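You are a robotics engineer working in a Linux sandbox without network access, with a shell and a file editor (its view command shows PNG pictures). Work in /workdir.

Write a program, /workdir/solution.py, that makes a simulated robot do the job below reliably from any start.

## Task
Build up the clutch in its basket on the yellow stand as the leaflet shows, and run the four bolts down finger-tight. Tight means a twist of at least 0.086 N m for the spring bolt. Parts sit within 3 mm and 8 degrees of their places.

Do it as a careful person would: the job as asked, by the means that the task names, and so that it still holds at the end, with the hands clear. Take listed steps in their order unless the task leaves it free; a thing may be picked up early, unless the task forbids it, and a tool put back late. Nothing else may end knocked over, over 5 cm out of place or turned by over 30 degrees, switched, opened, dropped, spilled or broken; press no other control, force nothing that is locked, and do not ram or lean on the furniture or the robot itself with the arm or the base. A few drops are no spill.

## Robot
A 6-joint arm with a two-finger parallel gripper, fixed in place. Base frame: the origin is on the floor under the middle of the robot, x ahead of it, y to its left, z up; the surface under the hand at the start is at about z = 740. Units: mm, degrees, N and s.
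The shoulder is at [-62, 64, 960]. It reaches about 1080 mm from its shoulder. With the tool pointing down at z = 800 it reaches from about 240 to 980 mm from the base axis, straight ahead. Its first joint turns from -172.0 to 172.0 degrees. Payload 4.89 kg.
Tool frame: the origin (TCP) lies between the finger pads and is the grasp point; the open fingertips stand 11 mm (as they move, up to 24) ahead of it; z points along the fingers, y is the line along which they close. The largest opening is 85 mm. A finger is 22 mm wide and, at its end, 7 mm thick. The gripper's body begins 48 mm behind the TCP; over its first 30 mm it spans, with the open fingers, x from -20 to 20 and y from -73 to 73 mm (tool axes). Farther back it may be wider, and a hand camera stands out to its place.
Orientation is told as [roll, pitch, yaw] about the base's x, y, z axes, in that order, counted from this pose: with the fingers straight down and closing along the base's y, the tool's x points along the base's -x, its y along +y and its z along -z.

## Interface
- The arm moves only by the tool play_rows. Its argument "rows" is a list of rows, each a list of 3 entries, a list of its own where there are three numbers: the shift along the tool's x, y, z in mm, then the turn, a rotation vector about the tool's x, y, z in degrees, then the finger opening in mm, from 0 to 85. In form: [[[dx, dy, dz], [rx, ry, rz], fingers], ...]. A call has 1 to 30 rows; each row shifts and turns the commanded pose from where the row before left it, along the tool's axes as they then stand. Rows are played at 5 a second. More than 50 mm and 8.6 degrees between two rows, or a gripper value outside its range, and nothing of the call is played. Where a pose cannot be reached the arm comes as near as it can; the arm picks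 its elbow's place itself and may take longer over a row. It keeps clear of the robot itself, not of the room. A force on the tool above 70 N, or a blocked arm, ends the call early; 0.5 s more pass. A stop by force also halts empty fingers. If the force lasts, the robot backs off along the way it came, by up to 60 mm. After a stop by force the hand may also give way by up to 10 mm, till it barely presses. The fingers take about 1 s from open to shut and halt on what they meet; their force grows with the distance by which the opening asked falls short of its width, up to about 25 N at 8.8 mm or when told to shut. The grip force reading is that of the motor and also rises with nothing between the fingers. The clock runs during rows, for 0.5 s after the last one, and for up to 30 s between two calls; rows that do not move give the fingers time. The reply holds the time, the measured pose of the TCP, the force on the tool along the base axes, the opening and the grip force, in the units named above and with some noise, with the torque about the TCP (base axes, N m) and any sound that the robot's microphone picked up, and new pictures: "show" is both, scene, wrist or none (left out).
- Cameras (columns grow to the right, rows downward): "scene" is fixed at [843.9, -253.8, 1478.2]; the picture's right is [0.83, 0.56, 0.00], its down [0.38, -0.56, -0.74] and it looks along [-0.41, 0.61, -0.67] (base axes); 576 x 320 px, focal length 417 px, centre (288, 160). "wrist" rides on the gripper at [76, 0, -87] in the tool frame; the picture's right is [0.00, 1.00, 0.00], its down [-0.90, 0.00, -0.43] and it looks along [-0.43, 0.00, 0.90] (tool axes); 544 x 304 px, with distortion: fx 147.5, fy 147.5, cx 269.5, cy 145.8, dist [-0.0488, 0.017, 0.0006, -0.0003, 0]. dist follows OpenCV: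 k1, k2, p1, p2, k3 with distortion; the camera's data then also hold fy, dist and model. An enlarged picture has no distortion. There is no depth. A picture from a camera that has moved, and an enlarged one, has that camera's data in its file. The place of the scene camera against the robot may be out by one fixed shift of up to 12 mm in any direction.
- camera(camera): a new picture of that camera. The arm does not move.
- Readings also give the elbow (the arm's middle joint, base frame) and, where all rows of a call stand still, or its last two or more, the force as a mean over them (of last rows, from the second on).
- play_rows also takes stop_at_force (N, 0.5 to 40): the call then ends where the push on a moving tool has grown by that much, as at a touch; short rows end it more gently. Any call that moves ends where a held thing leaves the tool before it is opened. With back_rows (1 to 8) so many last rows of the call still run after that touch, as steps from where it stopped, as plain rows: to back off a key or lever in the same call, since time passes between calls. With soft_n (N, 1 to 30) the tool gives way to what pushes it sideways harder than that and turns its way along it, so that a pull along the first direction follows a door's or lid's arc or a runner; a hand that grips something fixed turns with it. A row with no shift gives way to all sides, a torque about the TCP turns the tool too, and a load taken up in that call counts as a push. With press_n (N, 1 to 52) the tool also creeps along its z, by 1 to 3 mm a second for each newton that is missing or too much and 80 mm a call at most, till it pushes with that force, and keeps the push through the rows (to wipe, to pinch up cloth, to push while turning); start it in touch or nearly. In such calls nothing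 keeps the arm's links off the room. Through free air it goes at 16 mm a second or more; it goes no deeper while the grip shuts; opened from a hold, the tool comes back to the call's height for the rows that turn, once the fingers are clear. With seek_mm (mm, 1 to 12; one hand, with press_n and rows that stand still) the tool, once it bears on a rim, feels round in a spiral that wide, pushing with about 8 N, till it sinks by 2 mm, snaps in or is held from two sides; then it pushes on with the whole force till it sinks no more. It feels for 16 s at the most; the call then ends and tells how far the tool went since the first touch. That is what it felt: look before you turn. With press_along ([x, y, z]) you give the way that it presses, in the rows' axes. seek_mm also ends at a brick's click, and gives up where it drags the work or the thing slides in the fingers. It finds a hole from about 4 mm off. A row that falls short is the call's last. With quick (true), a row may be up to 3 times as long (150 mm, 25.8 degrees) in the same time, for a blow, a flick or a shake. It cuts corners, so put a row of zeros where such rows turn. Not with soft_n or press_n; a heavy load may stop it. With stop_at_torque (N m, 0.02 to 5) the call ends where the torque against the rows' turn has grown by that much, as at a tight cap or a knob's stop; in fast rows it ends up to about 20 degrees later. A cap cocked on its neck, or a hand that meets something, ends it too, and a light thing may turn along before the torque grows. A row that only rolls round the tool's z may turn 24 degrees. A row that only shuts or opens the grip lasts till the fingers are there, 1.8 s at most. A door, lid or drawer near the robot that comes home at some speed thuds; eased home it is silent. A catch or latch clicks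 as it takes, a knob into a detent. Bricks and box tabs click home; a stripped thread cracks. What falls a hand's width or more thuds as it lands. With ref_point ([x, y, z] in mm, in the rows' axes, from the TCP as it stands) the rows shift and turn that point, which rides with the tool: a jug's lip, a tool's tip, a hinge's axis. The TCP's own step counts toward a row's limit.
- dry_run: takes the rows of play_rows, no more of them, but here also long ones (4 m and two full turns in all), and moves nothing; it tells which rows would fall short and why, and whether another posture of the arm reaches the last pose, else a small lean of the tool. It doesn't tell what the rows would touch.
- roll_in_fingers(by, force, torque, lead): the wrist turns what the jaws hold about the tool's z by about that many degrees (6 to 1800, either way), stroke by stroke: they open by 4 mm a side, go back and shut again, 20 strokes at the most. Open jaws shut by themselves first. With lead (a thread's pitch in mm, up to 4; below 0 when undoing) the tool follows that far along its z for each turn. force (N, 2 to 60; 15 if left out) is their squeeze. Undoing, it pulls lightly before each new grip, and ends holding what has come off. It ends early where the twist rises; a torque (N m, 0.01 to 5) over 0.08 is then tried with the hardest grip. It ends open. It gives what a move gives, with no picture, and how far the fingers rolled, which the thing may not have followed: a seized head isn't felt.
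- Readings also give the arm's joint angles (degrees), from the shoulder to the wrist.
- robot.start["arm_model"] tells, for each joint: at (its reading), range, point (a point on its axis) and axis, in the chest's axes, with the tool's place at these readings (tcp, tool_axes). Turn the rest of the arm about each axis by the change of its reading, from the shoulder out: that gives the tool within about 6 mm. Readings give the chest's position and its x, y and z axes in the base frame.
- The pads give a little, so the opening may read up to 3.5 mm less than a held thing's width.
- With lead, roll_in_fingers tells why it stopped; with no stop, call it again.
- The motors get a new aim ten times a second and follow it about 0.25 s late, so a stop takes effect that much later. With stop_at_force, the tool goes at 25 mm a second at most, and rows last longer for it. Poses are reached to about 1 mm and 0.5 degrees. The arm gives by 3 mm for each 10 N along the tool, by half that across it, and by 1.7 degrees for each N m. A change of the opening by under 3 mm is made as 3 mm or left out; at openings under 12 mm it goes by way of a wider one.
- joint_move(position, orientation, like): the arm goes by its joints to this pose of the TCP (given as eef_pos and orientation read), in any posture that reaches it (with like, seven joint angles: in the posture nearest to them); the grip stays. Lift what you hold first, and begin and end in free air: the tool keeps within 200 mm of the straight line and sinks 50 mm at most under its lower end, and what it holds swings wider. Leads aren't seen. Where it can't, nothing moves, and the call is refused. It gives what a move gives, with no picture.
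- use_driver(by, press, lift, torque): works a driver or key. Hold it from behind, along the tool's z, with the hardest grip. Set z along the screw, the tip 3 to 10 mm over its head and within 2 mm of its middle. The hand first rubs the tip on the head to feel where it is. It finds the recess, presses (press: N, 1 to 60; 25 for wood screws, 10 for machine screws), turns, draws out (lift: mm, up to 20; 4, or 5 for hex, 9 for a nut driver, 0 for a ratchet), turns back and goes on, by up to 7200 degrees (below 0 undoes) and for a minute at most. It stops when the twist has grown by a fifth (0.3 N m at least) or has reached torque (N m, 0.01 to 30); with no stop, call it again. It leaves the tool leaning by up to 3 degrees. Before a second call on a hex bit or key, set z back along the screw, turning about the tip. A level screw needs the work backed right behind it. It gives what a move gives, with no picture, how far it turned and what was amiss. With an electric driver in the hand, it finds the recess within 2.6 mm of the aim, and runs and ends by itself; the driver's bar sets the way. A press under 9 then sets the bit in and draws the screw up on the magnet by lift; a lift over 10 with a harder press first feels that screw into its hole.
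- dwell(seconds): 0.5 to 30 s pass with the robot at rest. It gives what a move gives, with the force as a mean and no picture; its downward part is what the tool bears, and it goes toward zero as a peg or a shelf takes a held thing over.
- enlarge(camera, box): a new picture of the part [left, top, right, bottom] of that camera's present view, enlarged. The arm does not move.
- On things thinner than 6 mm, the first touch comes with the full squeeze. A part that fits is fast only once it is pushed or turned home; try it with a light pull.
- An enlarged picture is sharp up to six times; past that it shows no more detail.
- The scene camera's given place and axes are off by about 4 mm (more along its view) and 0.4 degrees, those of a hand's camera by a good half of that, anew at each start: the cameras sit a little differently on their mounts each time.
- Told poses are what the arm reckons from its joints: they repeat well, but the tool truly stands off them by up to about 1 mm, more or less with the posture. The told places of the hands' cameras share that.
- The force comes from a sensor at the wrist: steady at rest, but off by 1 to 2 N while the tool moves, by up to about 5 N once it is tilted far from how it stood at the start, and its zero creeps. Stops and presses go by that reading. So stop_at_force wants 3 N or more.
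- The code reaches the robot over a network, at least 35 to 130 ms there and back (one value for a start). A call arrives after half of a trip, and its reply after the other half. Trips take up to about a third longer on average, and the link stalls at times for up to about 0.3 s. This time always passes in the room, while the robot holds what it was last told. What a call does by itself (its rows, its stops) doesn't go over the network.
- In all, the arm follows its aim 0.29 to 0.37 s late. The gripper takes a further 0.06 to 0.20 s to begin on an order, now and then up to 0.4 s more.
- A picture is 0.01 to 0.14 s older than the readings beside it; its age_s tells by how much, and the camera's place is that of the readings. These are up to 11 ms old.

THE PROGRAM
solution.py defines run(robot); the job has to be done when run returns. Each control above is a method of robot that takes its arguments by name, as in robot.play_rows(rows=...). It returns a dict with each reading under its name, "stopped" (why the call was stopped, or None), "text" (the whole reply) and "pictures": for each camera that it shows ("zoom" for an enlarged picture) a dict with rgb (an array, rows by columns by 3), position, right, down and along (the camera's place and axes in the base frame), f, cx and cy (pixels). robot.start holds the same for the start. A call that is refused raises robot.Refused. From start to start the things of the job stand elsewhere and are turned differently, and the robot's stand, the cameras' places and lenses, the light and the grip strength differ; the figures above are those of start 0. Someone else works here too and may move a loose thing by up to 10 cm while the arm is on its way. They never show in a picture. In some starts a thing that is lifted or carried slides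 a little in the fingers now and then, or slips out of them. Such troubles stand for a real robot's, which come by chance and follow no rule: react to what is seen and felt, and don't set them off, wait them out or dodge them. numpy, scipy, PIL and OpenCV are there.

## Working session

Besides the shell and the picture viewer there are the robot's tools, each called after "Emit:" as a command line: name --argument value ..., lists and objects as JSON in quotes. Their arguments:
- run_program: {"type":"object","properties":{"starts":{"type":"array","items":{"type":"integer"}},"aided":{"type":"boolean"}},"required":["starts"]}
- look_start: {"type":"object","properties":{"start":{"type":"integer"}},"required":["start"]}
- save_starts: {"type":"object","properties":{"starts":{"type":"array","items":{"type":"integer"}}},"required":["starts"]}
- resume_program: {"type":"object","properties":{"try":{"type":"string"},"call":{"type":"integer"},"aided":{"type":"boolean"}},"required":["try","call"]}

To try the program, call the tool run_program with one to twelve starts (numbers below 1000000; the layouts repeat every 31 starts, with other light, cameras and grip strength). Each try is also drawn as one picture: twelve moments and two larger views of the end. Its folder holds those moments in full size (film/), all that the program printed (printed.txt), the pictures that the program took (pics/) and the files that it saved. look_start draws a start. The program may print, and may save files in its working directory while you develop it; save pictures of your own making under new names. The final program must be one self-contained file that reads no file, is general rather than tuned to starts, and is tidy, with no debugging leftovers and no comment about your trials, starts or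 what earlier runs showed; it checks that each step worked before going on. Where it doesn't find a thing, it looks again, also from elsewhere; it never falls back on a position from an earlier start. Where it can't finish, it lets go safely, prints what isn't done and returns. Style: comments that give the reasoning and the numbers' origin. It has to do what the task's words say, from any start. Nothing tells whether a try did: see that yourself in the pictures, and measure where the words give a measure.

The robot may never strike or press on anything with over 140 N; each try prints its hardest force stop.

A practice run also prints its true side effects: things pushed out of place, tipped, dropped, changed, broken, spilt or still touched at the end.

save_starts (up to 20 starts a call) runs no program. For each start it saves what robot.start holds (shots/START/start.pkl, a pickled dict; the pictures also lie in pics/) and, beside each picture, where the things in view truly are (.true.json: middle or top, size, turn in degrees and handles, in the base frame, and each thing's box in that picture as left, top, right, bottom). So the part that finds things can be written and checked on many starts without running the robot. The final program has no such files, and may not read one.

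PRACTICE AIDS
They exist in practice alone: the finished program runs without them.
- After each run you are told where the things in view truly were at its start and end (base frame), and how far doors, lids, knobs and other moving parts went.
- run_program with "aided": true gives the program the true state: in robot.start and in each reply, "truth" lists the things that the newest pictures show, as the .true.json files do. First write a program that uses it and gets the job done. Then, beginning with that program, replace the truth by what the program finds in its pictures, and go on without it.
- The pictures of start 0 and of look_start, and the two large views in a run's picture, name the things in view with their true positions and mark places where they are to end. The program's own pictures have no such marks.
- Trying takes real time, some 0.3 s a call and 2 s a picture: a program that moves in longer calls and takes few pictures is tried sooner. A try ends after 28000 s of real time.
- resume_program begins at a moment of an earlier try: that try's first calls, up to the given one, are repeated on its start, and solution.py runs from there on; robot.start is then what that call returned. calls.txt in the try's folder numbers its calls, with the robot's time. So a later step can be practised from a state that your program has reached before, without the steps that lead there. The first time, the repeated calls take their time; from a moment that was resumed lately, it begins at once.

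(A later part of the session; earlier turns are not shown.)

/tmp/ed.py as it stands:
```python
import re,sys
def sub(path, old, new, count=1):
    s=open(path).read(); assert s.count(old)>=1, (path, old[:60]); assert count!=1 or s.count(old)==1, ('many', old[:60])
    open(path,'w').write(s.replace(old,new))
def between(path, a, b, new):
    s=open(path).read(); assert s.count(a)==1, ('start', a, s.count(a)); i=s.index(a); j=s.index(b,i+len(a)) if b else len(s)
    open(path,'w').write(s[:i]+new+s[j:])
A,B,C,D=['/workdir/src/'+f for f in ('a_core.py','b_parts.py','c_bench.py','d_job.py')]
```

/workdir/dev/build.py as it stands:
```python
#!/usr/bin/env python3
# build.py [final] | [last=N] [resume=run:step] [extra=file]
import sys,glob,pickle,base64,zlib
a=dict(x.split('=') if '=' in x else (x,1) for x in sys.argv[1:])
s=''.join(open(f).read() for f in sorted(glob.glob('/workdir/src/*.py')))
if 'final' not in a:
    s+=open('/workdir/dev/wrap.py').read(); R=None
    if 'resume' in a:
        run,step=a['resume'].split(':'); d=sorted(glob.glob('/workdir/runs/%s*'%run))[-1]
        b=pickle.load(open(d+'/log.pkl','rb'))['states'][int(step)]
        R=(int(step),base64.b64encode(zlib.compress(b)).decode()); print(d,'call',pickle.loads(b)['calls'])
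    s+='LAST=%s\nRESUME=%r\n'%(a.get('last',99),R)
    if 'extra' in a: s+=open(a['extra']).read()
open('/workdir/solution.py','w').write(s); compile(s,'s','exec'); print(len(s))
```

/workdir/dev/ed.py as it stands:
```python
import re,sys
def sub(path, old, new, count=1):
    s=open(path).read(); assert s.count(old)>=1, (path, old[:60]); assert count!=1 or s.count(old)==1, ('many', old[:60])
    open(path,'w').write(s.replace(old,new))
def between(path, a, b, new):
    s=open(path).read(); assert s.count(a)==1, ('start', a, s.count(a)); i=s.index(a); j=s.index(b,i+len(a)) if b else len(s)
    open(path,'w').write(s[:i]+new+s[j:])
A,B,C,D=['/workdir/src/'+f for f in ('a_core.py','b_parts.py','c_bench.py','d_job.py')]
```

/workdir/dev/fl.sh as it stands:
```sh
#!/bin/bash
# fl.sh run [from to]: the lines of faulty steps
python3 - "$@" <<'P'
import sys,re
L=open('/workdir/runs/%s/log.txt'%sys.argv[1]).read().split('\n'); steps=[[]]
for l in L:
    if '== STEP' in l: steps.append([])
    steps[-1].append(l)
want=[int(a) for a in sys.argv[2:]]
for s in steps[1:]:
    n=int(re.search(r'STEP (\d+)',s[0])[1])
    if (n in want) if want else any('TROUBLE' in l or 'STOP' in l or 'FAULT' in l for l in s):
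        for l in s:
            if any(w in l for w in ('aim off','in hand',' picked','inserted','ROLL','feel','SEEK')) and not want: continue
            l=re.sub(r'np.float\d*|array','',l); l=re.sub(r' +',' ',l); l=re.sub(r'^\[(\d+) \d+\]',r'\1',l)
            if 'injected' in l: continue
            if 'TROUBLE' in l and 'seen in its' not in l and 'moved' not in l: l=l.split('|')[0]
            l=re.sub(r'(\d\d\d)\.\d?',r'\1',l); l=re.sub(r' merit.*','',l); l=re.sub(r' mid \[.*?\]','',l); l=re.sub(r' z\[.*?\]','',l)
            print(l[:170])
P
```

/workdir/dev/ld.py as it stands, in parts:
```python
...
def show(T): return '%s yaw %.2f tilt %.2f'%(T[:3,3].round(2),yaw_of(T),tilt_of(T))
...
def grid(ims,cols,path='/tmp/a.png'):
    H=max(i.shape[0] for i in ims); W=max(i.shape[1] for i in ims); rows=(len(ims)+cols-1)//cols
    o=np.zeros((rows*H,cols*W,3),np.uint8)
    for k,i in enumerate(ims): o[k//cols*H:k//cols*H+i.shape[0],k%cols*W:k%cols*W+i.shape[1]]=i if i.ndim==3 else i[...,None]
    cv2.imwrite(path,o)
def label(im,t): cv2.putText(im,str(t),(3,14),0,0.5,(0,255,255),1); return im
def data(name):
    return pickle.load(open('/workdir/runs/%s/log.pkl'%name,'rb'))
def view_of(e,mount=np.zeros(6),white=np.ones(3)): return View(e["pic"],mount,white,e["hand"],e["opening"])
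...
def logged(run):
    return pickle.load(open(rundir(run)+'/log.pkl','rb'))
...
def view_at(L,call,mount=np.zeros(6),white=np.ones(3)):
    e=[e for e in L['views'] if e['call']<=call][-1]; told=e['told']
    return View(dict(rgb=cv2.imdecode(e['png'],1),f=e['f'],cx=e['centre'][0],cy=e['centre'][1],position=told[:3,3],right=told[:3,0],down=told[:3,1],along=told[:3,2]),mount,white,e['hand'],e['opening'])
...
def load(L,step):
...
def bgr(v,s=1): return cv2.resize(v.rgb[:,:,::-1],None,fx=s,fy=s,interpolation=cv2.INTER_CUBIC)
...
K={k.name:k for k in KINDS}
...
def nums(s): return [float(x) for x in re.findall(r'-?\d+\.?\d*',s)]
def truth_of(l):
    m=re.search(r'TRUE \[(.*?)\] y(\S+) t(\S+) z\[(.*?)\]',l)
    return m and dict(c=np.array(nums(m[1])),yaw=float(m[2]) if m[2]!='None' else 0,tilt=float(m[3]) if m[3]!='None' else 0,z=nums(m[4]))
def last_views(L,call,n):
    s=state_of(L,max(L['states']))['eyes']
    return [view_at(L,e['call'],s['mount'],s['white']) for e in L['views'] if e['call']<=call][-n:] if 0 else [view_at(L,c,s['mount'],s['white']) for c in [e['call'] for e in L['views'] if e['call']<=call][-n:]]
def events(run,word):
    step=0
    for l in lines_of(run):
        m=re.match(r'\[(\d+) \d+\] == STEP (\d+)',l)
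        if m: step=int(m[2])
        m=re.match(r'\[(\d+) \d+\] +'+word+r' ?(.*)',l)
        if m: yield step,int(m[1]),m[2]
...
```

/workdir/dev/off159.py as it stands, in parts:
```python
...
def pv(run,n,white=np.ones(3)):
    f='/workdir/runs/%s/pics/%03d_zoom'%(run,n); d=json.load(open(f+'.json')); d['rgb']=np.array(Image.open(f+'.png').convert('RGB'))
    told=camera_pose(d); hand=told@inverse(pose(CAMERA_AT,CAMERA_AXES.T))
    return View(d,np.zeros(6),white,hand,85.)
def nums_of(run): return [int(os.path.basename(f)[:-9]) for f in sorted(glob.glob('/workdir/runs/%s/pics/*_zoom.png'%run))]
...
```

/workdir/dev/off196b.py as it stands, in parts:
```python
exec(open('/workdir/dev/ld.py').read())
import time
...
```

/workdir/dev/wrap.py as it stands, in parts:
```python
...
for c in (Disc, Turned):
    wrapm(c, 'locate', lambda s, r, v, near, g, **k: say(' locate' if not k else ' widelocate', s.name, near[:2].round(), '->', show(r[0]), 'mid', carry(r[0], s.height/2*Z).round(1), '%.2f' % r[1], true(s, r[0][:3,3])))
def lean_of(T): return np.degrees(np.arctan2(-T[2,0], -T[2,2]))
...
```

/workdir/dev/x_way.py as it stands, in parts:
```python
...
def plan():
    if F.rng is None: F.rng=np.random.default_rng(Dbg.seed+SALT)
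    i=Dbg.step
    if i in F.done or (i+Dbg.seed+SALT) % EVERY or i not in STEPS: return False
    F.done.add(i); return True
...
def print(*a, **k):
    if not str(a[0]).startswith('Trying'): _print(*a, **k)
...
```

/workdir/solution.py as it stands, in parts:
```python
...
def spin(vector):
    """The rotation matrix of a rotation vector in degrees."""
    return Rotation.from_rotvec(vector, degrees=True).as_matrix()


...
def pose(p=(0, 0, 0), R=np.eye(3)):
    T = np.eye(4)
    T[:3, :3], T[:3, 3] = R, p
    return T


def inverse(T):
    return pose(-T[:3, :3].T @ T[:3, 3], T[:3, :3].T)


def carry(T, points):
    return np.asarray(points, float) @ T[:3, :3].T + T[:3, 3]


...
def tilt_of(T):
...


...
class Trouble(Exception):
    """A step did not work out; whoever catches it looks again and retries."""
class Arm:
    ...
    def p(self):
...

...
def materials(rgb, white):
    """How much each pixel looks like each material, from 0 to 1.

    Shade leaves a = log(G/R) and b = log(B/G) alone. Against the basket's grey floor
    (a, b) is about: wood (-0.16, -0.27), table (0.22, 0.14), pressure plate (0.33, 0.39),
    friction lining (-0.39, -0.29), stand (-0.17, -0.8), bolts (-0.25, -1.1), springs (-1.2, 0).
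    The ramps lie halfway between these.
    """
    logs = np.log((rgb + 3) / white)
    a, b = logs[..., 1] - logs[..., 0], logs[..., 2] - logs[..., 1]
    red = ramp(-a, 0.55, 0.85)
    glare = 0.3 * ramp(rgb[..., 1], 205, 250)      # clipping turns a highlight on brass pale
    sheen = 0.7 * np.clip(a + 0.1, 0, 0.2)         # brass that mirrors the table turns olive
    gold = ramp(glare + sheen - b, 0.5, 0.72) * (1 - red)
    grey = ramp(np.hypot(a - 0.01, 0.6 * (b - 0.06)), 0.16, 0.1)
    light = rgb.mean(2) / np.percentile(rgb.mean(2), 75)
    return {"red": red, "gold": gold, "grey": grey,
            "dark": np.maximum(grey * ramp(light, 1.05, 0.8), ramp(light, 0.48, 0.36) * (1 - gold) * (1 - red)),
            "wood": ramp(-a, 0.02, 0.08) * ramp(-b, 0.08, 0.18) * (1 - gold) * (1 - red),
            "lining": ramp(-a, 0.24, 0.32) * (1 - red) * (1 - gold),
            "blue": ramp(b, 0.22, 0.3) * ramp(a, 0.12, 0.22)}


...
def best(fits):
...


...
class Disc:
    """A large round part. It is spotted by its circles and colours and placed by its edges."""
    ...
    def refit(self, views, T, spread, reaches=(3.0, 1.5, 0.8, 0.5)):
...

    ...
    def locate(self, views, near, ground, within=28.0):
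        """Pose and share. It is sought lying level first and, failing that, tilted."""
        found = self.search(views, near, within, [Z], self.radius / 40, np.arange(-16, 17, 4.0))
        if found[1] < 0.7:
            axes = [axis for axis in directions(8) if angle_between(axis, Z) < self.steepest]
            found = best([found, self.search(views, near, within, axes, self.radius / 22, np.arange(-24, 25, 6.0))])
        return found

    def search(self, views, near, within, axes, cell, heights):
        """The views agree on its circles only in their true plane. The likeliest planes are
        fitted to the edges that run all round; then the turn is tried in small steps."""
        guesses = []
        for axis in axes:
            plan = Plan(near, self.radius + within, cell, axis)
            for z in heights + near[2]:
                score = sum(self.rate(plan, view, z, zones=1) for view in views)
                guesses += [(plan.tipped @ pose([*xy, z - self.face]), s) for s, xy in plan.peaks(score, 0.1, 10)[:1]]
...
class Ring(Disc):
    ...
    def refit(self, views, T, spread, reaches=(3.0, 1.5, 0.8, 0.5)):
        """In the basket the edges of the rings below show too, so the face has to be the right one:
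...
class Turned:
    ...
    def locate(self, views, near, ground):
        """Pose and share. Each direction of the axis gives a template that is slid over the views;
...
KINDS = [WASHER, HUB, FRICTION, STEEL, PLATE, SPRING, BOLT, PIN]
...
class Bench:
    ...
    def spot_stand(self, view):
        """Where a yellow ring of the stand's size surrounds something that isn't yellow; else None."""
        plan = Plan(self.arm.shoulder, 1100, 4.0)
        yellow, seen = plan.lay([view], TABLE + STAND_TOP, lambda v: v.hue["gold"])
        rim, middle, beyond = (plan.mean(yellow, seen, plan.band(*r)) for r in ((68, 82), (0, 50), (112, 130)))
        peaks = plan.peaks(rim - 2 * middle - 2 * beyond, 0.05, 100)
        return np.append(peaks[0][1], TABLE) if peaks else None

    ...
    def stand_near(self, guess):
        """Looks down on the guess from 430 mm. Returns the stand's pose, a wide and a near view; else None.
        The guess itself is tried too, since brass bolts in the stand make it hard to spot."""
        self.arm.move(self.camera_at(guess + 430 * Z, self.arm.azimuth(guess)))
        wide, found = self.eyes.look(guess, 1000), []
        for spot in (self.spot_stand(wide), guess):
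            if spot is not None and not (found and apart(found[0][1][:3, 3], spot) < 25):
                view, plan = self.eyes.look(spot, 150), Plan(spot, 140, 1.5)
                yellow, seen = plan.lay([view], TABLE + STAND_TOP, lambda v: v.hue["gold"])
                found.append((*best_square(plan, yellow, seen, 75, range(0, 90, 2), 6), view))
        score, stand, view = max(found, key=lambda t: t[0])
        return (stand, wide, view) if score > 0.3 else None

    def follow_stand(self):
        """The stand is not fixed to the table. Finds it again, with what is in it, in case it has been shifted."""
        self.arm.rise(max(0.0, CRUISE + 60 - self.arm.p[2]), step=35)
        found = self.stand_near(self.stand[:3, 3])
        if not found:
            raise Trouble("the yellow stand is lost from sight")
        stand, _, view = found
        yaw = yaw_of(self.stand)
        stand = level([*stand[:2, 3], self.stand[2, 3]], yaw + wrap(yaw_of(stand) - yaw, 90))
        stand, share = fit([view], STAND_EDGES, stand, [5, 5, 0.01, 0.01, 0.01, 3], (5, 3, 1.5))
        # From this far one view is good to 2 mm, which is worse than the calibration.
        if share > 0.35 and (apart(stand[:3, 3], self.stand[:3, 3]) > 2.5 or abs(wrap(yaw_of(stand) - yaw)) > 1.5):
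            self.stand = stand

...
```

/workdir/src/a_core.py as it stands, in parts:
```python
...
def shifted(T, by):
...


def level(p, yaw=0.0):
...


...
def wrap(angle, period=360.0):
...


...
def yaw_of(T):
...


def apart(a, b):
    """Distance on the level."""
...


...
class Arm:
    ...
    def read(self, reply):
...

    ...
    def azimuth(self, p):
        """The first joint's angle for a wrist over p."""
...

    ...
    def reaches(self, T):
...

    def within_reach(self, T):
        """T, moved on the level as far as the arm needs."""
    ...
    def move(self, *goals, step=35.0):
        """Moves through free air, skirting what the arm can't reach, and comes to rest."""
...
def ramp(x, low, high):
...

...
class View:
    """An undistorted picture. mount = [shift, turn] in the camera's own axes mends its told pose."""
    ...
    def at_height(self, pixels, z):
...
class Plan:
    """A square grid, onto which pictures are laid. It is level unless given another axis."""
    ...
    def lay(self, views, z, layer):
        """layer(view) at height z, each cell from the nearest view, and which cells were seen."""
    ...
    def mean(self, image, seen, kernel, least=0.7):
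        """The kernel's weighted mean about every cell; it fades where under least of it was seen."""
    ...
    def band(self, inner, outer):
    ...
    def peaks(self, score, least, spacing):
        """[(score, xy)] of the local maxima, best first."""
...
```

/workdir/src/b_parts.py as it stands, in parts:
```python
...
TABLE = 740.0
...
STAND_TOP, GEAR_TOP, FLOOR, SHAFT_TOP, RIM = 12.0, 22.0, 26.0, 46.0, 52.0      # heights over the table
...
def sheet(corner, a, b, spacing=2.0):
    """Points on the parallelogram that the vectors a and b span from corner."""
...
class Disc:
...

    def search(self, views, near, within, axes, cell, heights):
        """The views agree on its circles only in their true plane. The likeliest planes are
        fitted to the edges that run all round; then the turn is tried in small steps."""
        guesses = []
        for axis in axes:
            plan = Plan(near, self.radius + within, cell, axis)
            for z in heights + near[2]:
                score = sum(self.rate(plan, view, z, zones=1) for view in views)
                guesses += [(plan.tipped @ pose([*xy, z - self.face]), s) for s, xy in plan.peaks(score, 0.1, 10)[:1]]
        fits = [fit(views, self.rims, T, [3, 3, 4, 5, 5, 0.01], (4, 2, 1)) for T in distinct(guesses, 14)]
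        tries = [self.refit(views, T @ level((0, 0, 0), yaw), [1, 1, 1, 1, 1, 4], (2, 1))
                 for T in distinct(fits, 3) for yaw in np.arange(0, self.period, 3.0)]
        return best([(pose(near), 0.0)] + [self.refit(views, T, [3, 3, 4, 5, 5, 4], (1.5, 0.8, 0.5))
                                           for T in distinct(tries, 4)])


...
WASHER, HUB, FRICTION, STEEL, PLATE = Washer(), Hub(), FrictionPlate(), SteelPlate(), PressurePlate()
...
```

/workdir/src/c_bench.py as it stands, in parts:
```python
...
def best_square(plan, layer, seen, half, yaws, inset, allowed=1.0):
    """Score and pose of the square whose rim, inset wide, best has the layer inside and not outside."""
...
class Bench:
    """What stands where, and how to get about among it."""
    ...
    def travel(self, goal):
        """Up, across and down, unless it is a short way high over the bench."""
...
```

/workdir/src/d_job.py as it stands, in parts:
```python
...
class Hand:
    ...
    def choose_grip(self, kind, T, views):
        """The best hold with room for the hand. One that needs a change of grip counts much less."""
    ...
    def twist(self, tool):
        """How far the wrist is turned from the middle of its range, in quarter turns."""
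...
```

```bash
cd /workdir; cat > dev/ev_stand.py <<'E'
src=open('/workdir/dev/off159.py').read().split("if __name__")[0]; exec(src)
def pale(v,lo,hi):
    logs=np.log(v.smooth+3); b=logs[...,1]-logs[...,2]
    return np.float32(ramp(b+0.3*ramp(v.smooth[...,1],205,250),lo,hi)*(1-v.hue['red']))
F={'gold':lambda v:v.hue['gold'],'lift':lambda v:np.float32(ramp(v.hue['gold'],0,0.25)),'p45':lambda v:pale(v,0.38,0.5),'p40':lambda v:pale(v,0.33,0.45)}
R={k:[] for k in F}; seen_s=set(); low=[]; FL={k:[] for k in F}; SP=[]
b=Bench(type('A',(),{'shoulder':np.array([-62,64,960.])})(),None)
for d in sorted(glob.glob('/workdir/runs/0[2-4]*_start*')):
    run=os.path.basename(d); ns=nums_of(run); st=run.split('start')[1]
    if len(ns)<20 or st in seen_s: continue
    a,v=pv(run,ns[0]),pv(run,ns[1])
    if not (a.f<160 and 300<v.f<400): continue
    seen_s.add(st)
    h,w=v.rgb.shape[:2]; spot=v.at_height([w/2,h/2],TABLE); plan=Plan(spot,140,1.5); ref=None
    for k,f in F.items():
        y,seen=plan.lay([v],TABLE+STAND_TOP,f); s,T=best_square(plan,y,seen,75,range(0,90,2),6)
        ref=T if ref is None else ref
        R[k].append((round(float(s),2),st,round(apart(T[:3,3],ref[:3,3])),round(abs(wrap(yaw_of(T)-yaw_of(ref),90)))))
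        P=Plan(spot,500,3.0); y,seen=P.lay([a],TABLE+STAND_TOP,f); far=np.linalg.norm(P.xy-ref[:2,3],axis=2)>150
        FL[k].append((round(float(best_square(P,y,seen,75,range(0,90,10),6,far)[0]),2),st))
    if R['gold'][-1][0]<0.39: low.append(label(bgr(v),st))
    sc=json.load(open(d+'/pics/000_scene.json')); sc['rgb']=np.array(Image.open(d+'/pics/000_scene.png').convert('RGB'))
    for nm,vv in (('scene',View(sc)),('wide',a)):
        P=Plan(b.arm.shoulder,1100,4.0); y,seen=P.lay([vv],TABLE+STAND_TOP,F['gold'])
        rim,mid,bey=(P.mean(y,seen,P.band(*r)) for r in ((68,82),(0,50),(112,130))); pk=P.peaks(rim-2*mid-2*bey,0.0001,100)
        t=max([s for s,xy in pk if apart(xy,ref[:2,3])<40],default=0); f=max([s for s,xy in pk if apart(xy,ref[:2,3])>=40],default=0)
        SP.append((nm,round(t,2),round(f,2),st))
for k in F: r=sorted(R[k]); print(k,r[:5],'median',r[len(r)//2][0],'maxdiff',max(x[2] for x in r),max(x[3] for x in r),'| false',sorted(FL[k])[-5:])
for nm in ('scene','wide'): print(nm,sorted([x[1:] for x in SP if x[0]==nm],key=lambda x:x[0]-x[1])[:8])
grid(low[:6],3,'/workdir/dev/sheet.png')
E
time python3 dev/ev_stand.py
```

```text
gold [(0.31, '2', 0, 0), (0.35, '196', 0, 0), (0.35, '48', 0, 0), (0.36, '29', 0, 0), (0.38, '124', 0, 0)] median 0.53 maxdiff 0 0 | false [(0.3, '30'), (0.35, '159'), (0.36, '66'), (0.4, '4'), (0.43, '61')]
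lift [(0.48, '2', 0, 0), (0.51, '29', 2, 0), (0.54, '196', 0, 0), (0.54, '48', 2, 0), (0.56, '60', 2, 0)] median 0.7 maxdiff 2 2 | false [(0.37, '66'), (0.39, '159'), (0.4, '30'), (0.41, '4'), (0.48, '61')]
p45 [(0.66, '2', 0, 0), (0.68, '29', 2, 0), (0.68, '69', 2, 0), (0.69, '60', 2, 0), (0.7, '33', 2, 0)] median 0.81 maxdiff 2 2 | false [(0.37, '66'), (0.4, '159'), (0.41, '4'), (0.43, '30'), (0.53, '61')]
p40 [(0.73, '2', 2, 0), (0.73, '69', 2, 0), (0.75, '29', 2, 0), (0.75, '60', 3, 0), (0.76, '33', 2, 0)] median 0.86 maxdiff 3 2 | false [(0.41, '139'), (0.42, '4'), (0.44, '54'), (0.46, '30'), (0.55, '61')]
scene [(0.41, 0.32, '22'), (0.28, 0.08, '7'), (0.48, 0.2, '67'), (0.55, 0.27, '161'), (0.45, 0.16, '159'), (0.5, 0.2, '5'), (0.55, 0.25, '15'), (0.41, 0.1, '33')]
wide [(0.25, 0.25, '159'), (0.15, 0.1, '2'), (0.36, 0.29, '66'), (0.19, 0.12, '28'), (0.2, 0.12, '12'), (0.2, 0.12, '166'), (0.24, 0.14, '194'), (0.21, 0.11, '30')]
real	4m14.817s
user	4m12.378s
sys	0m0.661s
```

View /workdir/dev/sheet.png

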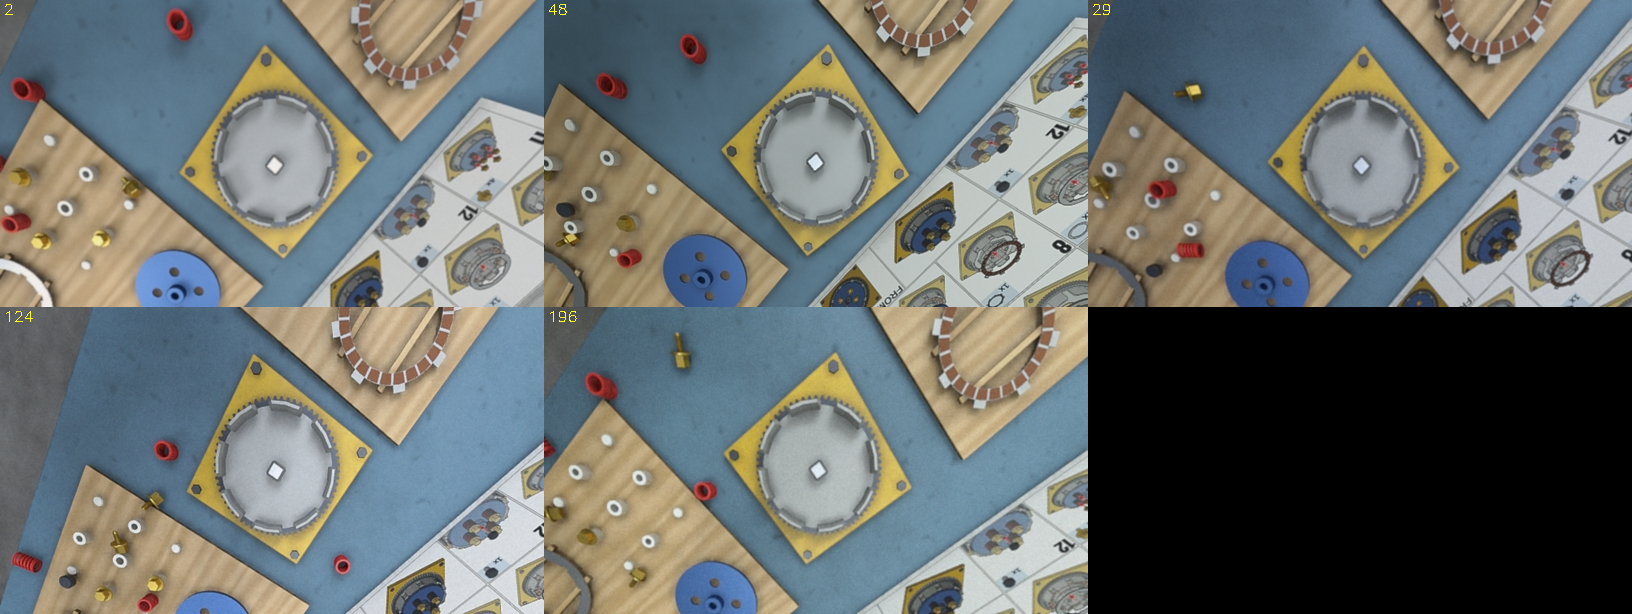

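```bash
cd /workdir; python3 - <<'E'
exec(open('/workdir/dev/ed.py').read())
sub(A,'''    return {"red": red, "gold": gold, "grey": grey,
''','''    return {"red": red, "gold": gold, "grey": grey,
            "yellow": ramp(glare - b, 0.38, 0.5) * (1 - red),      # from straight above, sheen pales the stand to -0.5
''')
sub(C,'''yellow, seen = plan.lay([view], TABLE + STAND_TOP, lambda v: v.hue["gold"])
                found''','''yellow, seen = plan.lay([view], TABLE + STAND_TOP, lambda v: v.hue["yellow"])
                found''')
sub(C,'''        return (stand, wide, view) if score > 0.3 else None
''','''        return (stand, wide, view) if score > 0.45 else None      # the gear leaves 0.7 to 0.9 of the rim in view
''')
sub(C,'''        if not found:
            raise Trouble("the yellow stand is lost from sight")
        stand, _, view = found
''','''        if not found:      # a fallen part may hide it; its edges are checked anyway before anything is fitted
            return
        stand, _, view = found
''')
sub(B,'''            found = best([found, self.search(views, near, within, axes, self.radius / 22, np.arange(-24, 25, 6.0))])
        return found
''','''            found = best([found, self.search(views, near, within, axes, self.radius / 22, np.arange(-24, 25, 6.0))])
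            found = self.jolt(views, self.jolt(views, found))
        return found

    def jolt(self, views, found):
        """A fit may catch on edges next to the right ones, so it is begun again from 2 mm or 3 degrees off."""
        middle, ways = pose(self.height / 2 * Z), (X, Y, Z, -X, -Y, -Z)
        jolts = [pose(2 * way) for way in ways] + [pose(R=spin(3 * way)) for way in ways]
        return best([found] + [self.refit(views, found[0] @ middle @ jolt @ inverse(middle), [3, 3, 4, 5, 5, 4],
                                          (2.5, 1.5, 0.8, 0.5)) for jolt in jolts])
''')
E
cat > dev/ev_jolt.py <<'E'
exec(open('/workdir/dev/ld.py').read())
from multiprocessing import Pool
_j=Disc.jolt
cases=[]
for run in [os.path.basename(d) for d in sorted(glob.glob('/workdir/runs/0[2-4]*_start*')) if os.path.exists(d+'/log.pkl')]:
    n=0
    for word in ('locate','widelocate'):
        for step,call,l in events(run,word):
            k=[k for k in KINDS[:5] if l.startswith(k.name)]
            if k:
                s=nums(l.split('->')[1].split('TRUE')[0])[-1]
                if 0.4<s<0.7 and n<4: n+=1; cases.append((run,step,call,word,k[0].name,l))
print(len(cases),flush=True)
def one(c):
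    run,step,call,word,name,l=c
    try:
        L=logged(run); b=load(L,step).bench; k=K[name]; V=last_views(L,call,3)
        near=carry(b.stand,(b.stack+20)*Z) if word!='locate' else np.array(nums(l.split('->')[0])+[757.])
        Disc.jolt=lambda s,v,f:f
        T,s=k.locate(V,near,b.ground,**({} if word=='locate' else dict(within=105)))
        T2,s2=_j(k,V,_j(k,V,(T,s))) if s<0.7 else (T,s); t=truth_of(l); e=lambda T:np.linalg.norm(carry(T,k.height/2*Z)-t['c']) if t else -1
        print(run,call,word,name[:5],'%.2f->%.2f'%(s,s2),'err %.1f->%.1f'%(e(T),e(T2)),'tilt %.0f->%.0f'%(tilt_of(T),tilt_of(T2)),t and t['tilt'],'FLIP' if s<k.sure<=s2 else '',flush=True)
    except Exception as ex: print(run,call,'ERR',repr(ex)[:80],flush=True)
with Pool(2) as p: p.map(one,cases,1)
E
(OMP_NUM_THREADS=1 nohup python3 dev/ev_jolt.py > dev/ev_jolt.txt 2>&1 &); sleep 20; cat dev/ev_jolt.txt; awk 'length>120' src/*.py; printf 'def run(robot):\n    robot.dwell(seconds=1)\n' > solution.py
```

```text
43
```

Emit:
resume_program --try "046_start194" --call 895 --aided true

```text
start 194: the program ran to its end; ended at 2265 s after 1 calls; force stops 0; side effects: cl bolt2 is still touched; picture: runs/050_start194/film.png
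truly, at the start (base frame, mm): clutch basket middle [46.0, 633.0, 766.0], turned 46.0 degrees; thrust washer middle [-123.0, 417.0, 758.0], turned 37.0 degrees; clutch hub middle [21.0, 409.0, 772.0], turned -43.0 degrees; friction plate middle [-138.0, 312.0, 758.0], turned 37.0 degrees; steel plate middle [356.0, 789.0, 758.0], turned 35.0 degrees; friction plate middle [-228.0, 432.0, 758.0], turned 37.0 degrees; steel plate middle [269.0, 911.0, 758.0], turned 35.0 degrees; friction plate middle [-108.0, 522.0, 758.0], turned 37.0 degrees; pressure plate middle [171.0, 832.0, 760.0], turned 38.0 degrees; lifter pin middle [254.0, 693.0, 756.0], turned -56.0 degrees; clutch spring middle [429.0, 850.0, 748.0], turned -56.0 degrees; clutch spring middle [150.0, 564.0, 752.0], turned 80.0 degrees; clutch spring middle [133.0, 522.0, 752.0], turned 107.0 degrees; clutch spring middle [328.0, 696.0, 761.0], turned 68.0 degrees; spring bolt middle [259.0, 752.0, 759.0], turned 180.0 degrees; spring bolt middle [321.0, 636.0, 750.0], turned 170.0 degrees
truly, at the end (base frame, mm): clutch basket middle [46.0, 633.0, 766.0], turned 46.0 degrees; friction plate middle [46.0, 633.0, 783.0], turned -44.0 degrees; pressure plate middle [46.0, 633.0, 796.0], turned 47.0 degrees; lifter pin middle [254.0, 693.0, 756.0], turned -56.0 degrees; clutch spring middle [45.0, 660.0, 805.0], turned 47.0 degrees; clutch spring middle [71.0, 634.0, 805.0], turned -133.0 degrees; clutch spring middle [47.0, 608.0, 805.0], turned 136.0 degrees; spring bolt middle [45.0, 660.0, 816.0], turned -64.0 degrees; spring bolt middle [20.0, 633.0, 816.0], turned -5.0 degrees; spring bolt middle [201.0, 482.0, 773.0], turned -27.0 degrees; spring bolt middle [46.0, 608.0, 816.0], turned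 38.0 degrees; parts board middle [251.0, 807.0, 752.0], turned 35.0 degrees; parts board middle [-123.0, 417.0, 750.0], turned 37.0 degrees
```

```bash
cd /workdir; cp dev/final_v3.py solution.py; wc -l dev/ev_jolt.txt; sort -k4,4 -k5,5 dev/ev_jolt.txt | cut -c1-100 | sed 's/_start/:/; s/locate//' 
```

```text
43 dev/ev_jolt.txt
43
028:12 221 wide frict 0.69->0.74 err 16.1->15.5 tilt 15->15 5.0 
023:14 160 wide hub 0.42->0.42 err 150.6->150.6 tilt 2->2 11.0 
028:8 79 wide hub 0.43->0.43 err 99.6->99.6 tilt 3->3 40.0 
046:196 79 wide hub 0.44->0.44 err 108.1->108.1 tilt 3->3 37.0 
046:196 131 wide hub 0.45->0.45 err 108.5->108.5 tilt 3->3 37.0 
046:200 82 wide hub 0.45->0.46 err 198.0->197.9 tilt 2->2 8.0 
046:196 97  hub 0.47->0.68 err 1.5->0.6 tilt 34->37 37.0 FLIP
046:196 123  hub 0.52->0.73 err 1.7->0.6 tilt 35->37 37.0 FLIP
028:8 97  hub 0.56->0.71 err 1.6->1.1 tilt 38->40 40.0 
024:40 225 wide press 0.46->0.46 err 42.0->42.0 tilt 20->20 0.0 
023:14 518 wide press 0.57->0.85 err 3.9->1.5 tilt 38->43 43.0 
023:11 290  steel 0.44->0.44 err 217.2->217.2 tilt 1->1 11.0 
023:11 326  steel 0.44->0.47 err 210.6->210.4 tilt 1->7 11.0 
023:11 382  steel 0.47->0.48 err 208.6->208.6 tilt 4->4 11.0 
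023:11 304  steel 0.49->0.51 err 210.8->211.1 tilt 5->5 11.0 
028:11 173 wide steel 0.50->0.50 err 204.6->204.4 tilt 22->22 6.0 
024:46 198  steel 0.51->0.52 err 233.1->232.3 tilt 1->3 17.0 
028:11 260 wide steel 0.51->0.52 err 22.3->22.4 tilt 2->2 0.0 
024:46 176  steel 0.51->0.53 err 218.1->218.3 tilt 24->24 17.0 
024:46 154  steel 0.52->0.53 err 217.6->217.6 tilt 1->1 17.0 
024:46 148 wide steel 0.60->0.62 err 237.1->237.7 tilt 3->5 17.0 
028:8 173 wide steel 0.62->0.64 err 10.2->10.8 tilt 7->7 11.0 
042:101 109  thrus 0.39->0.41 err 246.8->245.8 tilt 33->30 0.0 
042:139 168  thrus 0.42->0.44 err 249.5->249.5 tilt 1->1 0.0 
042:100 186  thrus 0.43->0.46 err 287.2->287.3 tilt 31->31 0.0 
023:2 61  thrus 0.44->0.47 err 154.3->154.1 tilt 62->62 75.0 
046:210 63  thrus 0.45->0.48 err 236.2->234.8 tilt 55->58 0.0 
023:2 69 wide thrus 0.46->0.50 err 133.7->133.0 tilt 6->7 75.0 
023:14 70 wide thrus 0.50->0.51 err 166.3->166.4 tilt 34->33 180.0 
023:2 55 wide thrus 0.50->0.51 err 131.9->132.0 tilt 7->9 75.0 
020:11 95 wide thrus 0.50->0.52 err 271.0->271.7 tilt 30->29 0.0 
043:101 286 wide thrus 0.50->0.52 err 289.4->289.3 tilt 37->38 24.0 
027:2 37 wide thrus 0.51->0.52 err 138.9->139.2 tilt 4->6 75.0 
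020:11 67 wide thrus 0.51->0.53 err 271.5->271.5 tilt 40->42 0.0 
020:11 81 wide thrus 0.52->0.53 err 272.9->273.0 tilt 26->25 0.0 
020:11 53 wide thrus 0.52->0.56 err 272.5->272.2 tilt 26->26 0.0 FLIP
023:14 56 wide thrus 0.53->0.54 err 166.9->166.6 tilt 47->47 180.0 
043:104 58 wide thrus 0.54->0.59 err 114.9->114.6 tilt 37->38 0.0 FLIP
027:2 75  thrus 0.59->0.77 err 2.1->1.4 tilt 72->75 75.0 
046:210 75 wide thrus 0.60->0.64 err 223.2->224.0 tilt 7->10 0.0 
046:210 57 wide thrus 0.61->0.64 err 220.5->220.4 tilt 4->5 0.0 
025:17 37 wide thrus 0.63->0.65 err 6.9->7.7 tilt 20->23 57.0 
```

```bash
cd /workdir; python3 - <<'E'
exec(open('/workdir/dev/ed.py').read())
s=open(B).read()
i=s.index("            found = self.jolt(views, self.jolt(views, found))"); j=s.index("    def search(self, views, near, within, axes")
s=s[:i]+'''            found = self.jolt(views, found)
        return found

    def jolt(self, views, found):
        """A fit may catch on edges next to the right ones, so it is begun again from 2 mm or 3 degrees off.
        Getting free adds 0.15 or more to its share; a fit to clutter gains up to 0.05 by chance."""
        (T, share), middle, ways = found, pose(self.height / 2 * Z), (X, Y, Z, -X, -Y, -Z)
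        jolts = [middle @ jolt @ inverse(middle) for way in ways for jolt in (pose(2 * way), pose(R=spin(3 * way)))]
        for _ in range(2):
            T, share = best([self.refit(views, T @ jolt, [3, 3, 4, 5, 5, 4], (2.5, 1.5, 0.8, 0.5)) for jolt in jolts])
        return (T, share) if share > found[1] + 0.08 else found

'''+s[j:]
open(B,'w').write(s)
E
awk 'length>120' src/*.py; echo "TRIES=16" > dev/x_t.py; python3 dev/build.py last=4 resume=046_start196:3 extra=dev/x_t.py; sed -n '68,73p' runs/046_start196/calls.txt
```

```text
/workdir/runs/046_start196 call 54
699401
68 161.6 s play_rows
69 162.8 s play_rows
70 164.9 s play_rows
71 166.1 s play_rows
72 167.2 s play_rows
73 169.0 s play_rows
```

Emit:
resume_program --try "046_start196" --call 72 --aided true

```text
start 196: the program ran to its end; ended at 416 s after 92 calls; force stops 0; side effects: none; picture: runs/051_start196/film.png
truly, at the start (base frame, mm): clutch basket middle [356.0, 536.0, 766.0], turned -5.0 degrees; thrust washer middle [78.0, 480.0, 758.0], turned 0.0 degrees; clutch hub middle [242.0, 345.0, 771.0], turned -157.0 degrees; friction plate middle [3.0, 404.0, 758.0], turned 0.0 degrees; steel plate middle [707.0, 415.0, 758.0], turned 0.0 degrees; friction plate middle [3.0, 554.0, 758.0], turned 0.0 degrees; steel plate middle [707.0, 565.0, 758.0], turned 0.0 degrees; friction plate middle [153.0, 555.0, 758.0], turned 0.0 degrees; pressure plate middle [557.0, 565.0, 760.0], turned 0.0 degrees; lifter pin middle [774.0, 491.0, 760.0], turned 161.0 degrees; clutch spring middle [570.0, 318.0, 748.0], turned 80.0 degrees; clutch spring middle [467.0, 468.0, 752.0], turned 84.0 degrees; clutch spring middle [473.0, 336.0, 752.0], turned -114.0 degrees;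 clutch spring middle [802.0, 436.0, 748.0], turned -91.0 degrees; spring bolt middle [605.0, 415.0, 764.0], turned 0.0 degrees; spring bolt middle [609.0, 480.0, 759.0], turned -170.0 degrees
truly, at the end (base frame, mm): clutch basket middle [356.0, 536.0, 766.0], turned -5.0 degrees; clutch hub middle [355.0, 536.0, 791.0], turned 86.0 degrees; friction plate middle [3.0, 404.0, 758.0], turned 0.0 degrees; steel plate middle [707.0, 415.0, 758.0], turned 0.0 degrees; friction plate middle [3.0, 554.0, 758.0], turned 0.0 degrees; steel plate middle [707.0, 565.0, 758.0], turned 0.0 degrees; friction plate middle [153.0, 555.0, 758.0], turned 0.0 degrees; pressure plate middle [557.0, 565.0, 760.0], turned 0.0 degrees; lifter pin middle [774.0, 491.0, 760.0], turned 161.0 degrees; clutch spring middle [570.0, 318.0, 748.0], turned 80.0 degrees; clutch spring middle [467.0, 468.0, 752.0], turned 84.0 degrees; clutch spring middle [473.0, 336.0, 752.0], turned -114.0 degrees; clutch spring middle [802.0, 436.0, 748.0], turned -91.0 degrees; spring bolt middle [605.0, 415.0, 764.0], turned 0.0 degrees; spring bolt middle [609.0, 480.0, 759.0], turned -170.0 degrees; spring bolt middle [390.0, 367.0, 750.0], turned 165.0 degrees
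Trying again: no hub is where one was seen.
Trying again: row 1 steps farther than a row can; nothing moved.
Trying again: a pose was out of reach.
```

```bash
cd /workdir; cp dev/final_v3.py solution.py; dev/fl.sh 051_start196 | cut -c1-170
```

```text
54 == STEP 3 fit the hub cpu 1
60 locate hub [235 349] -> [243 327 753] y19.1 t54.6 0.30 TRUE [303, 449, 790] y168 t37
60 TROUBLE no hub is where one was seen 
74 survey hub(324,459 0.72) fric(151,552 0.76) fric(0,553 0.70) fric(1,400 0.65) stee(709,415 0.57) stee(709,565 0.50) pres(552,562 0.77) spri(564,314 0.84) spri(469,332 
80 locate hub [325 460] -> [310 459 771] y83.0 t36.5 0.69 TRUE [303, 449, 790] y168 t37
80 grip yaw 41 lean 35 w63.0 seat True
83 EXCEPTION ^
 rows=[[s[:3, 3].tolist(), spin_of(s[:3, :3]).tolist(), float(self.opening)] for s in steps],
 ^^^^^^^^^^^^^^^^^^^^^^^^^^^^^^^^^^^^^^^^^^^^^^^^^^^^^^^^^^^^^^^^^^^^^^^^^^^^^^^^^^^^^^^^^^^^
 **options))
 ^^^^^^^^^^
 File "solution.py", line 2105, in call
 r=f(**k); Dbg.calls+=1; Dbg.t=r.get('time', Dbg.t) or Dbg.t
 ~~~~~~~~~~~~^^
Refused: row 1 steps farther than a row can; nothing moved

90 FOLLOWED stand [354 534 740] y-4.6 t0.0
102 survey hub(381,221 0.57) fric(151,552 0.77) fric(0,552 0.66) fric(0,400 0.54) stee(707,415 0.75) stee(708,565 0.60) pres(553,562 0.96) spri(567,317 0.94) spri(466,466
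105 SHORT row 5 (row 5: the arm would meet the robot's body; short by 25.0 mm and 0.0 degrees) [180, 264, 875] [37.2, -20.6, 0.0, 148, 126, 89.0, 70.4]
105 TROUBLE a pose was out of reach 
119 survey hub(311,463 0.96) fric(3,404 0.79) fric(1,554 0.73) fric(152,556 0.60) stee(706,414 1.00) stee(706,564 0.80) pres(555,563 1.00) spri(568,319 0.95) spri(804,432
125 locate hub [311 464] -> [310 460 771] y83.2 t36.7 0.67 TRUE [303, 449, 790] y168 t37
125 grip yaw -236 lean 13 w63.0 seat True
144 confirmed hub [354 535 768] y-4.2 t0.2 0.82 off [-0.3 0.5 0.2] TRUE [355, 536, 791] y86.0 t0
145 END
```

```bash
cd /workdir; sed -n '96,106p' runs/051_start196/calls.txt; head -3 runs/051_start196/calls.txt; cat > dev/off196c.py <<'E'
exec(open('/workdir/dev/ld.py').read())
L=logged('051_start196'); job=load(L,3); b,arm,hand=job.bench,job.arm,job.hand
V=last_views(L,80,3); print([e['call'] for e in L['views']][:30])
T=pose([310,459,771]); T,s=HUB.locate(V,np.array([325,460,757.]),b.ground); print(show(T),s)
b.loose=[s for s in b.loose if s.kind is not HUB]
g=hand.choose_grip(HUB,T,V); print(g.tool.round(2), arm.azimuth(g.tool[:3,3]), hand.twist(g.tool))
class R:
    def play_rows(s,rows,**k):
        a=np.array([[np.linalg.norm(r[0]),np.linalg.norm(r[1])] for r in rows]); print(len(rows),a.max(0),a.argmax(0)); return {'stopped':None}
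arm.robot=R(); arm.read=lambda r:r; arm.T=arm.aim=V[-1].hand
b.travel(shifted(g.tool,32*T[:3,2])); arm.T=arm.aim
arm.move(shifted(g.tool,24*T[:3,2]),step=8)
E
python3 dev/off196c.py
```

```text
96 237.1 s enlarge
97 240.1 s play_rows
98 240.2 s enlarge
99 274.0 s play_rows
100 274.1 s enlarge
101 276.0 s play_rows
102 277.3 s play_rows
103 279.8 s play_rows
104 281.6 s play_rows
105 284.7 s play_rows
106 284.7 s enlarge
1 2.0 s play_rows
2 6.6 s play_rows
3 6.7 s enlarge
[56, 58, 60, 64, 65, 67, 68, 70, 71, 73, 74, 76, 78, 80, 82, 88, 89, 90, 92, 93, 95, 96, 98, 99, 101, 102, 104, 109, 110, 112]
[310.48 459.62 771.41] yaw 83.01 tilt 36.51 0.6975524475524476
[[ -0.68  -0.65   0.33 294.16]
 [ -0.46   0.74   0.49 435.54]
 [ -0.57   0.18  -0.8  810.7 ]
 [  0.     0.     0.     1.  ]] 46.09875551448876 0.052784602025677585
19 [28.52  6.94] [0 4]
3 [8. 0.] [0 0]
```

```bash
cd /workdir; cat >> dev/off196c.py <<'E'
v=view_at(L,82,job.eyes.mount,job.eyes.white); print('hand at look',v.hand.round(2))
T2,sh=best([HUB.refit([v],g.part@level((0,0,0),r),[2,2,0.1,0.3,0.3,0.5]) for r in HUB.rolls]); print(show(T2),sh)
up=T[:3,2]
for d in (0,8,16,24,32):
    P=shifted(g.tool,d*up); print(d,arm.reaches(P),(arm.within_reach(P)-P)[:3,3].round(1))
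P=shifted(g.tool,32*Z); print('Z',arm.reaches(P))
E
python3 dev/off196c.py | tail -14; grep -n -B12 "^Refused" runs/051_start196/log.txt | head -8
```

```text
 [  0.     0.     0.     1.  ]] 46.09875551448876 0.052784602025677585
19 [28.52  6.94] [0 4]
3 [8. 0.] [0 0]
hand at look [[ -0.82   0.11   0.56 177.81]
 [  0.19   0.98   0.09 449.78]
 [ -0.54   0.18  -0.82 832.86]
 [  0.     0.     0.     1.  ]]
[310.15 459.96 771.39] yaw 83.05 tilt 36.63 0.6402877697841727
0 True [0. 0. 0.]
8 True [0. 0. 0.]
16 True [0. 0. 0.]
24 True [0. 0. 0.]
32 True [0. 0. 0.]
Z True
7-[83 276] EXCEPTION ^
8-        rows=[[s[:3, 3].tolist(), spin_of(s[:3, :3]).tolist(), float(self.opening)] for s in steps],
9-        ^^^^^^^^^^^^^^^^^^^^^^^^^^^^^^^^^^^^^^^^^^^^^^^^^^^^^^^^^^^^^^^^^^^^^^^^^^^^^^^^^^^^^^^^^^^^
10-        **options))
11-        ^^^^^^^^^^
12-  File "solution.py", line 2105, in call
13-    r=f(**k); Dbg.calls+=1; Dbg.t=r.get('time', Dbg.t) or Dbg.t
```

```bash
cd /workdir; python3 dev/build.py final; cp solution.py dev/final_v4.py; awk 'length>120' solution.py | wc -l; diff dev/final_v3.py dev/final_v4.py
```

```text
110348
0
294a295
>             "yellow": ramp(glare - b, 0.38, 0.5) * (1 - red),      # from straight above, sheen pales the stand to -0.5
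712a714
>             found = self.jolt(views, found)
714a717,725
>     def jolt(self, views, found):
>         """A fit may catch on edges next to the right ones, so it is begun again from 2 mm or 3 degrees off.
>         Getting free adds 0.15 or more to its share; a fit to clutter gains up to 0.05 by chance."""
>         (T, share), middle, ways = found, pose(self.height / 2 * Z), (X, Y, Z, -X, -Y, -Z)
>         jolts = [middle @ jolt @ inverse(middle) for way in ways for jolt in (pose(2 * way), pose(R=spin(3 * way)))]
>         for _ in range(2):
>             T, share = best([self.refit(views, T @ jolt, [3, 3, 4, 5, 5, 4], (2.5, 1.5, 0.8, 0.5)) for jolt in jolts])
>         return (T, share) if share > found[1] + 0.08 else found
> 
1229c1240
<                 yellow, seen = plan.lay([view], TABLE + STAND_TOP, lambda v: v.hue["gold"])
---
>                 yellow, seen = plan.lay([view], TABLE + STAND_TOP, lambda v: v.hue["yellow"])
1232c1243
<         return (stand, wide, view) if score > 0.3 else None
---
>         return (stand, wide, view) if score > 0.45 else None      # the gear leaves 0.7 to 0.9 of the rim in view
1238,1239c1249,1250
<         if not found:
<             raise Trouble("the yellow stand is lost from sight")
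---
>         if not found:      # a fallen part may hide it; its edges are checked anyway before anything is fitted
>             return
1387a1399,1401
>             spot = np.append(xy, z)
>             if kind is BOLT and not view.sees(spot + arc(16, 0, 8)[:, :3]).all():
>                 score /= 2      # at the picture's edge it may be the corner of a larger yellow thing
1389c1403
<             yield Sighting(kind, np.append(xy, z), score * -view.ray(view.project([*xy, z]))[2] * self.trust(kind, xy))
---
>             yield Sighting(kind, spot, score * -view.ray(view.project(spot))[2] * self.trust(kind, spot))
```

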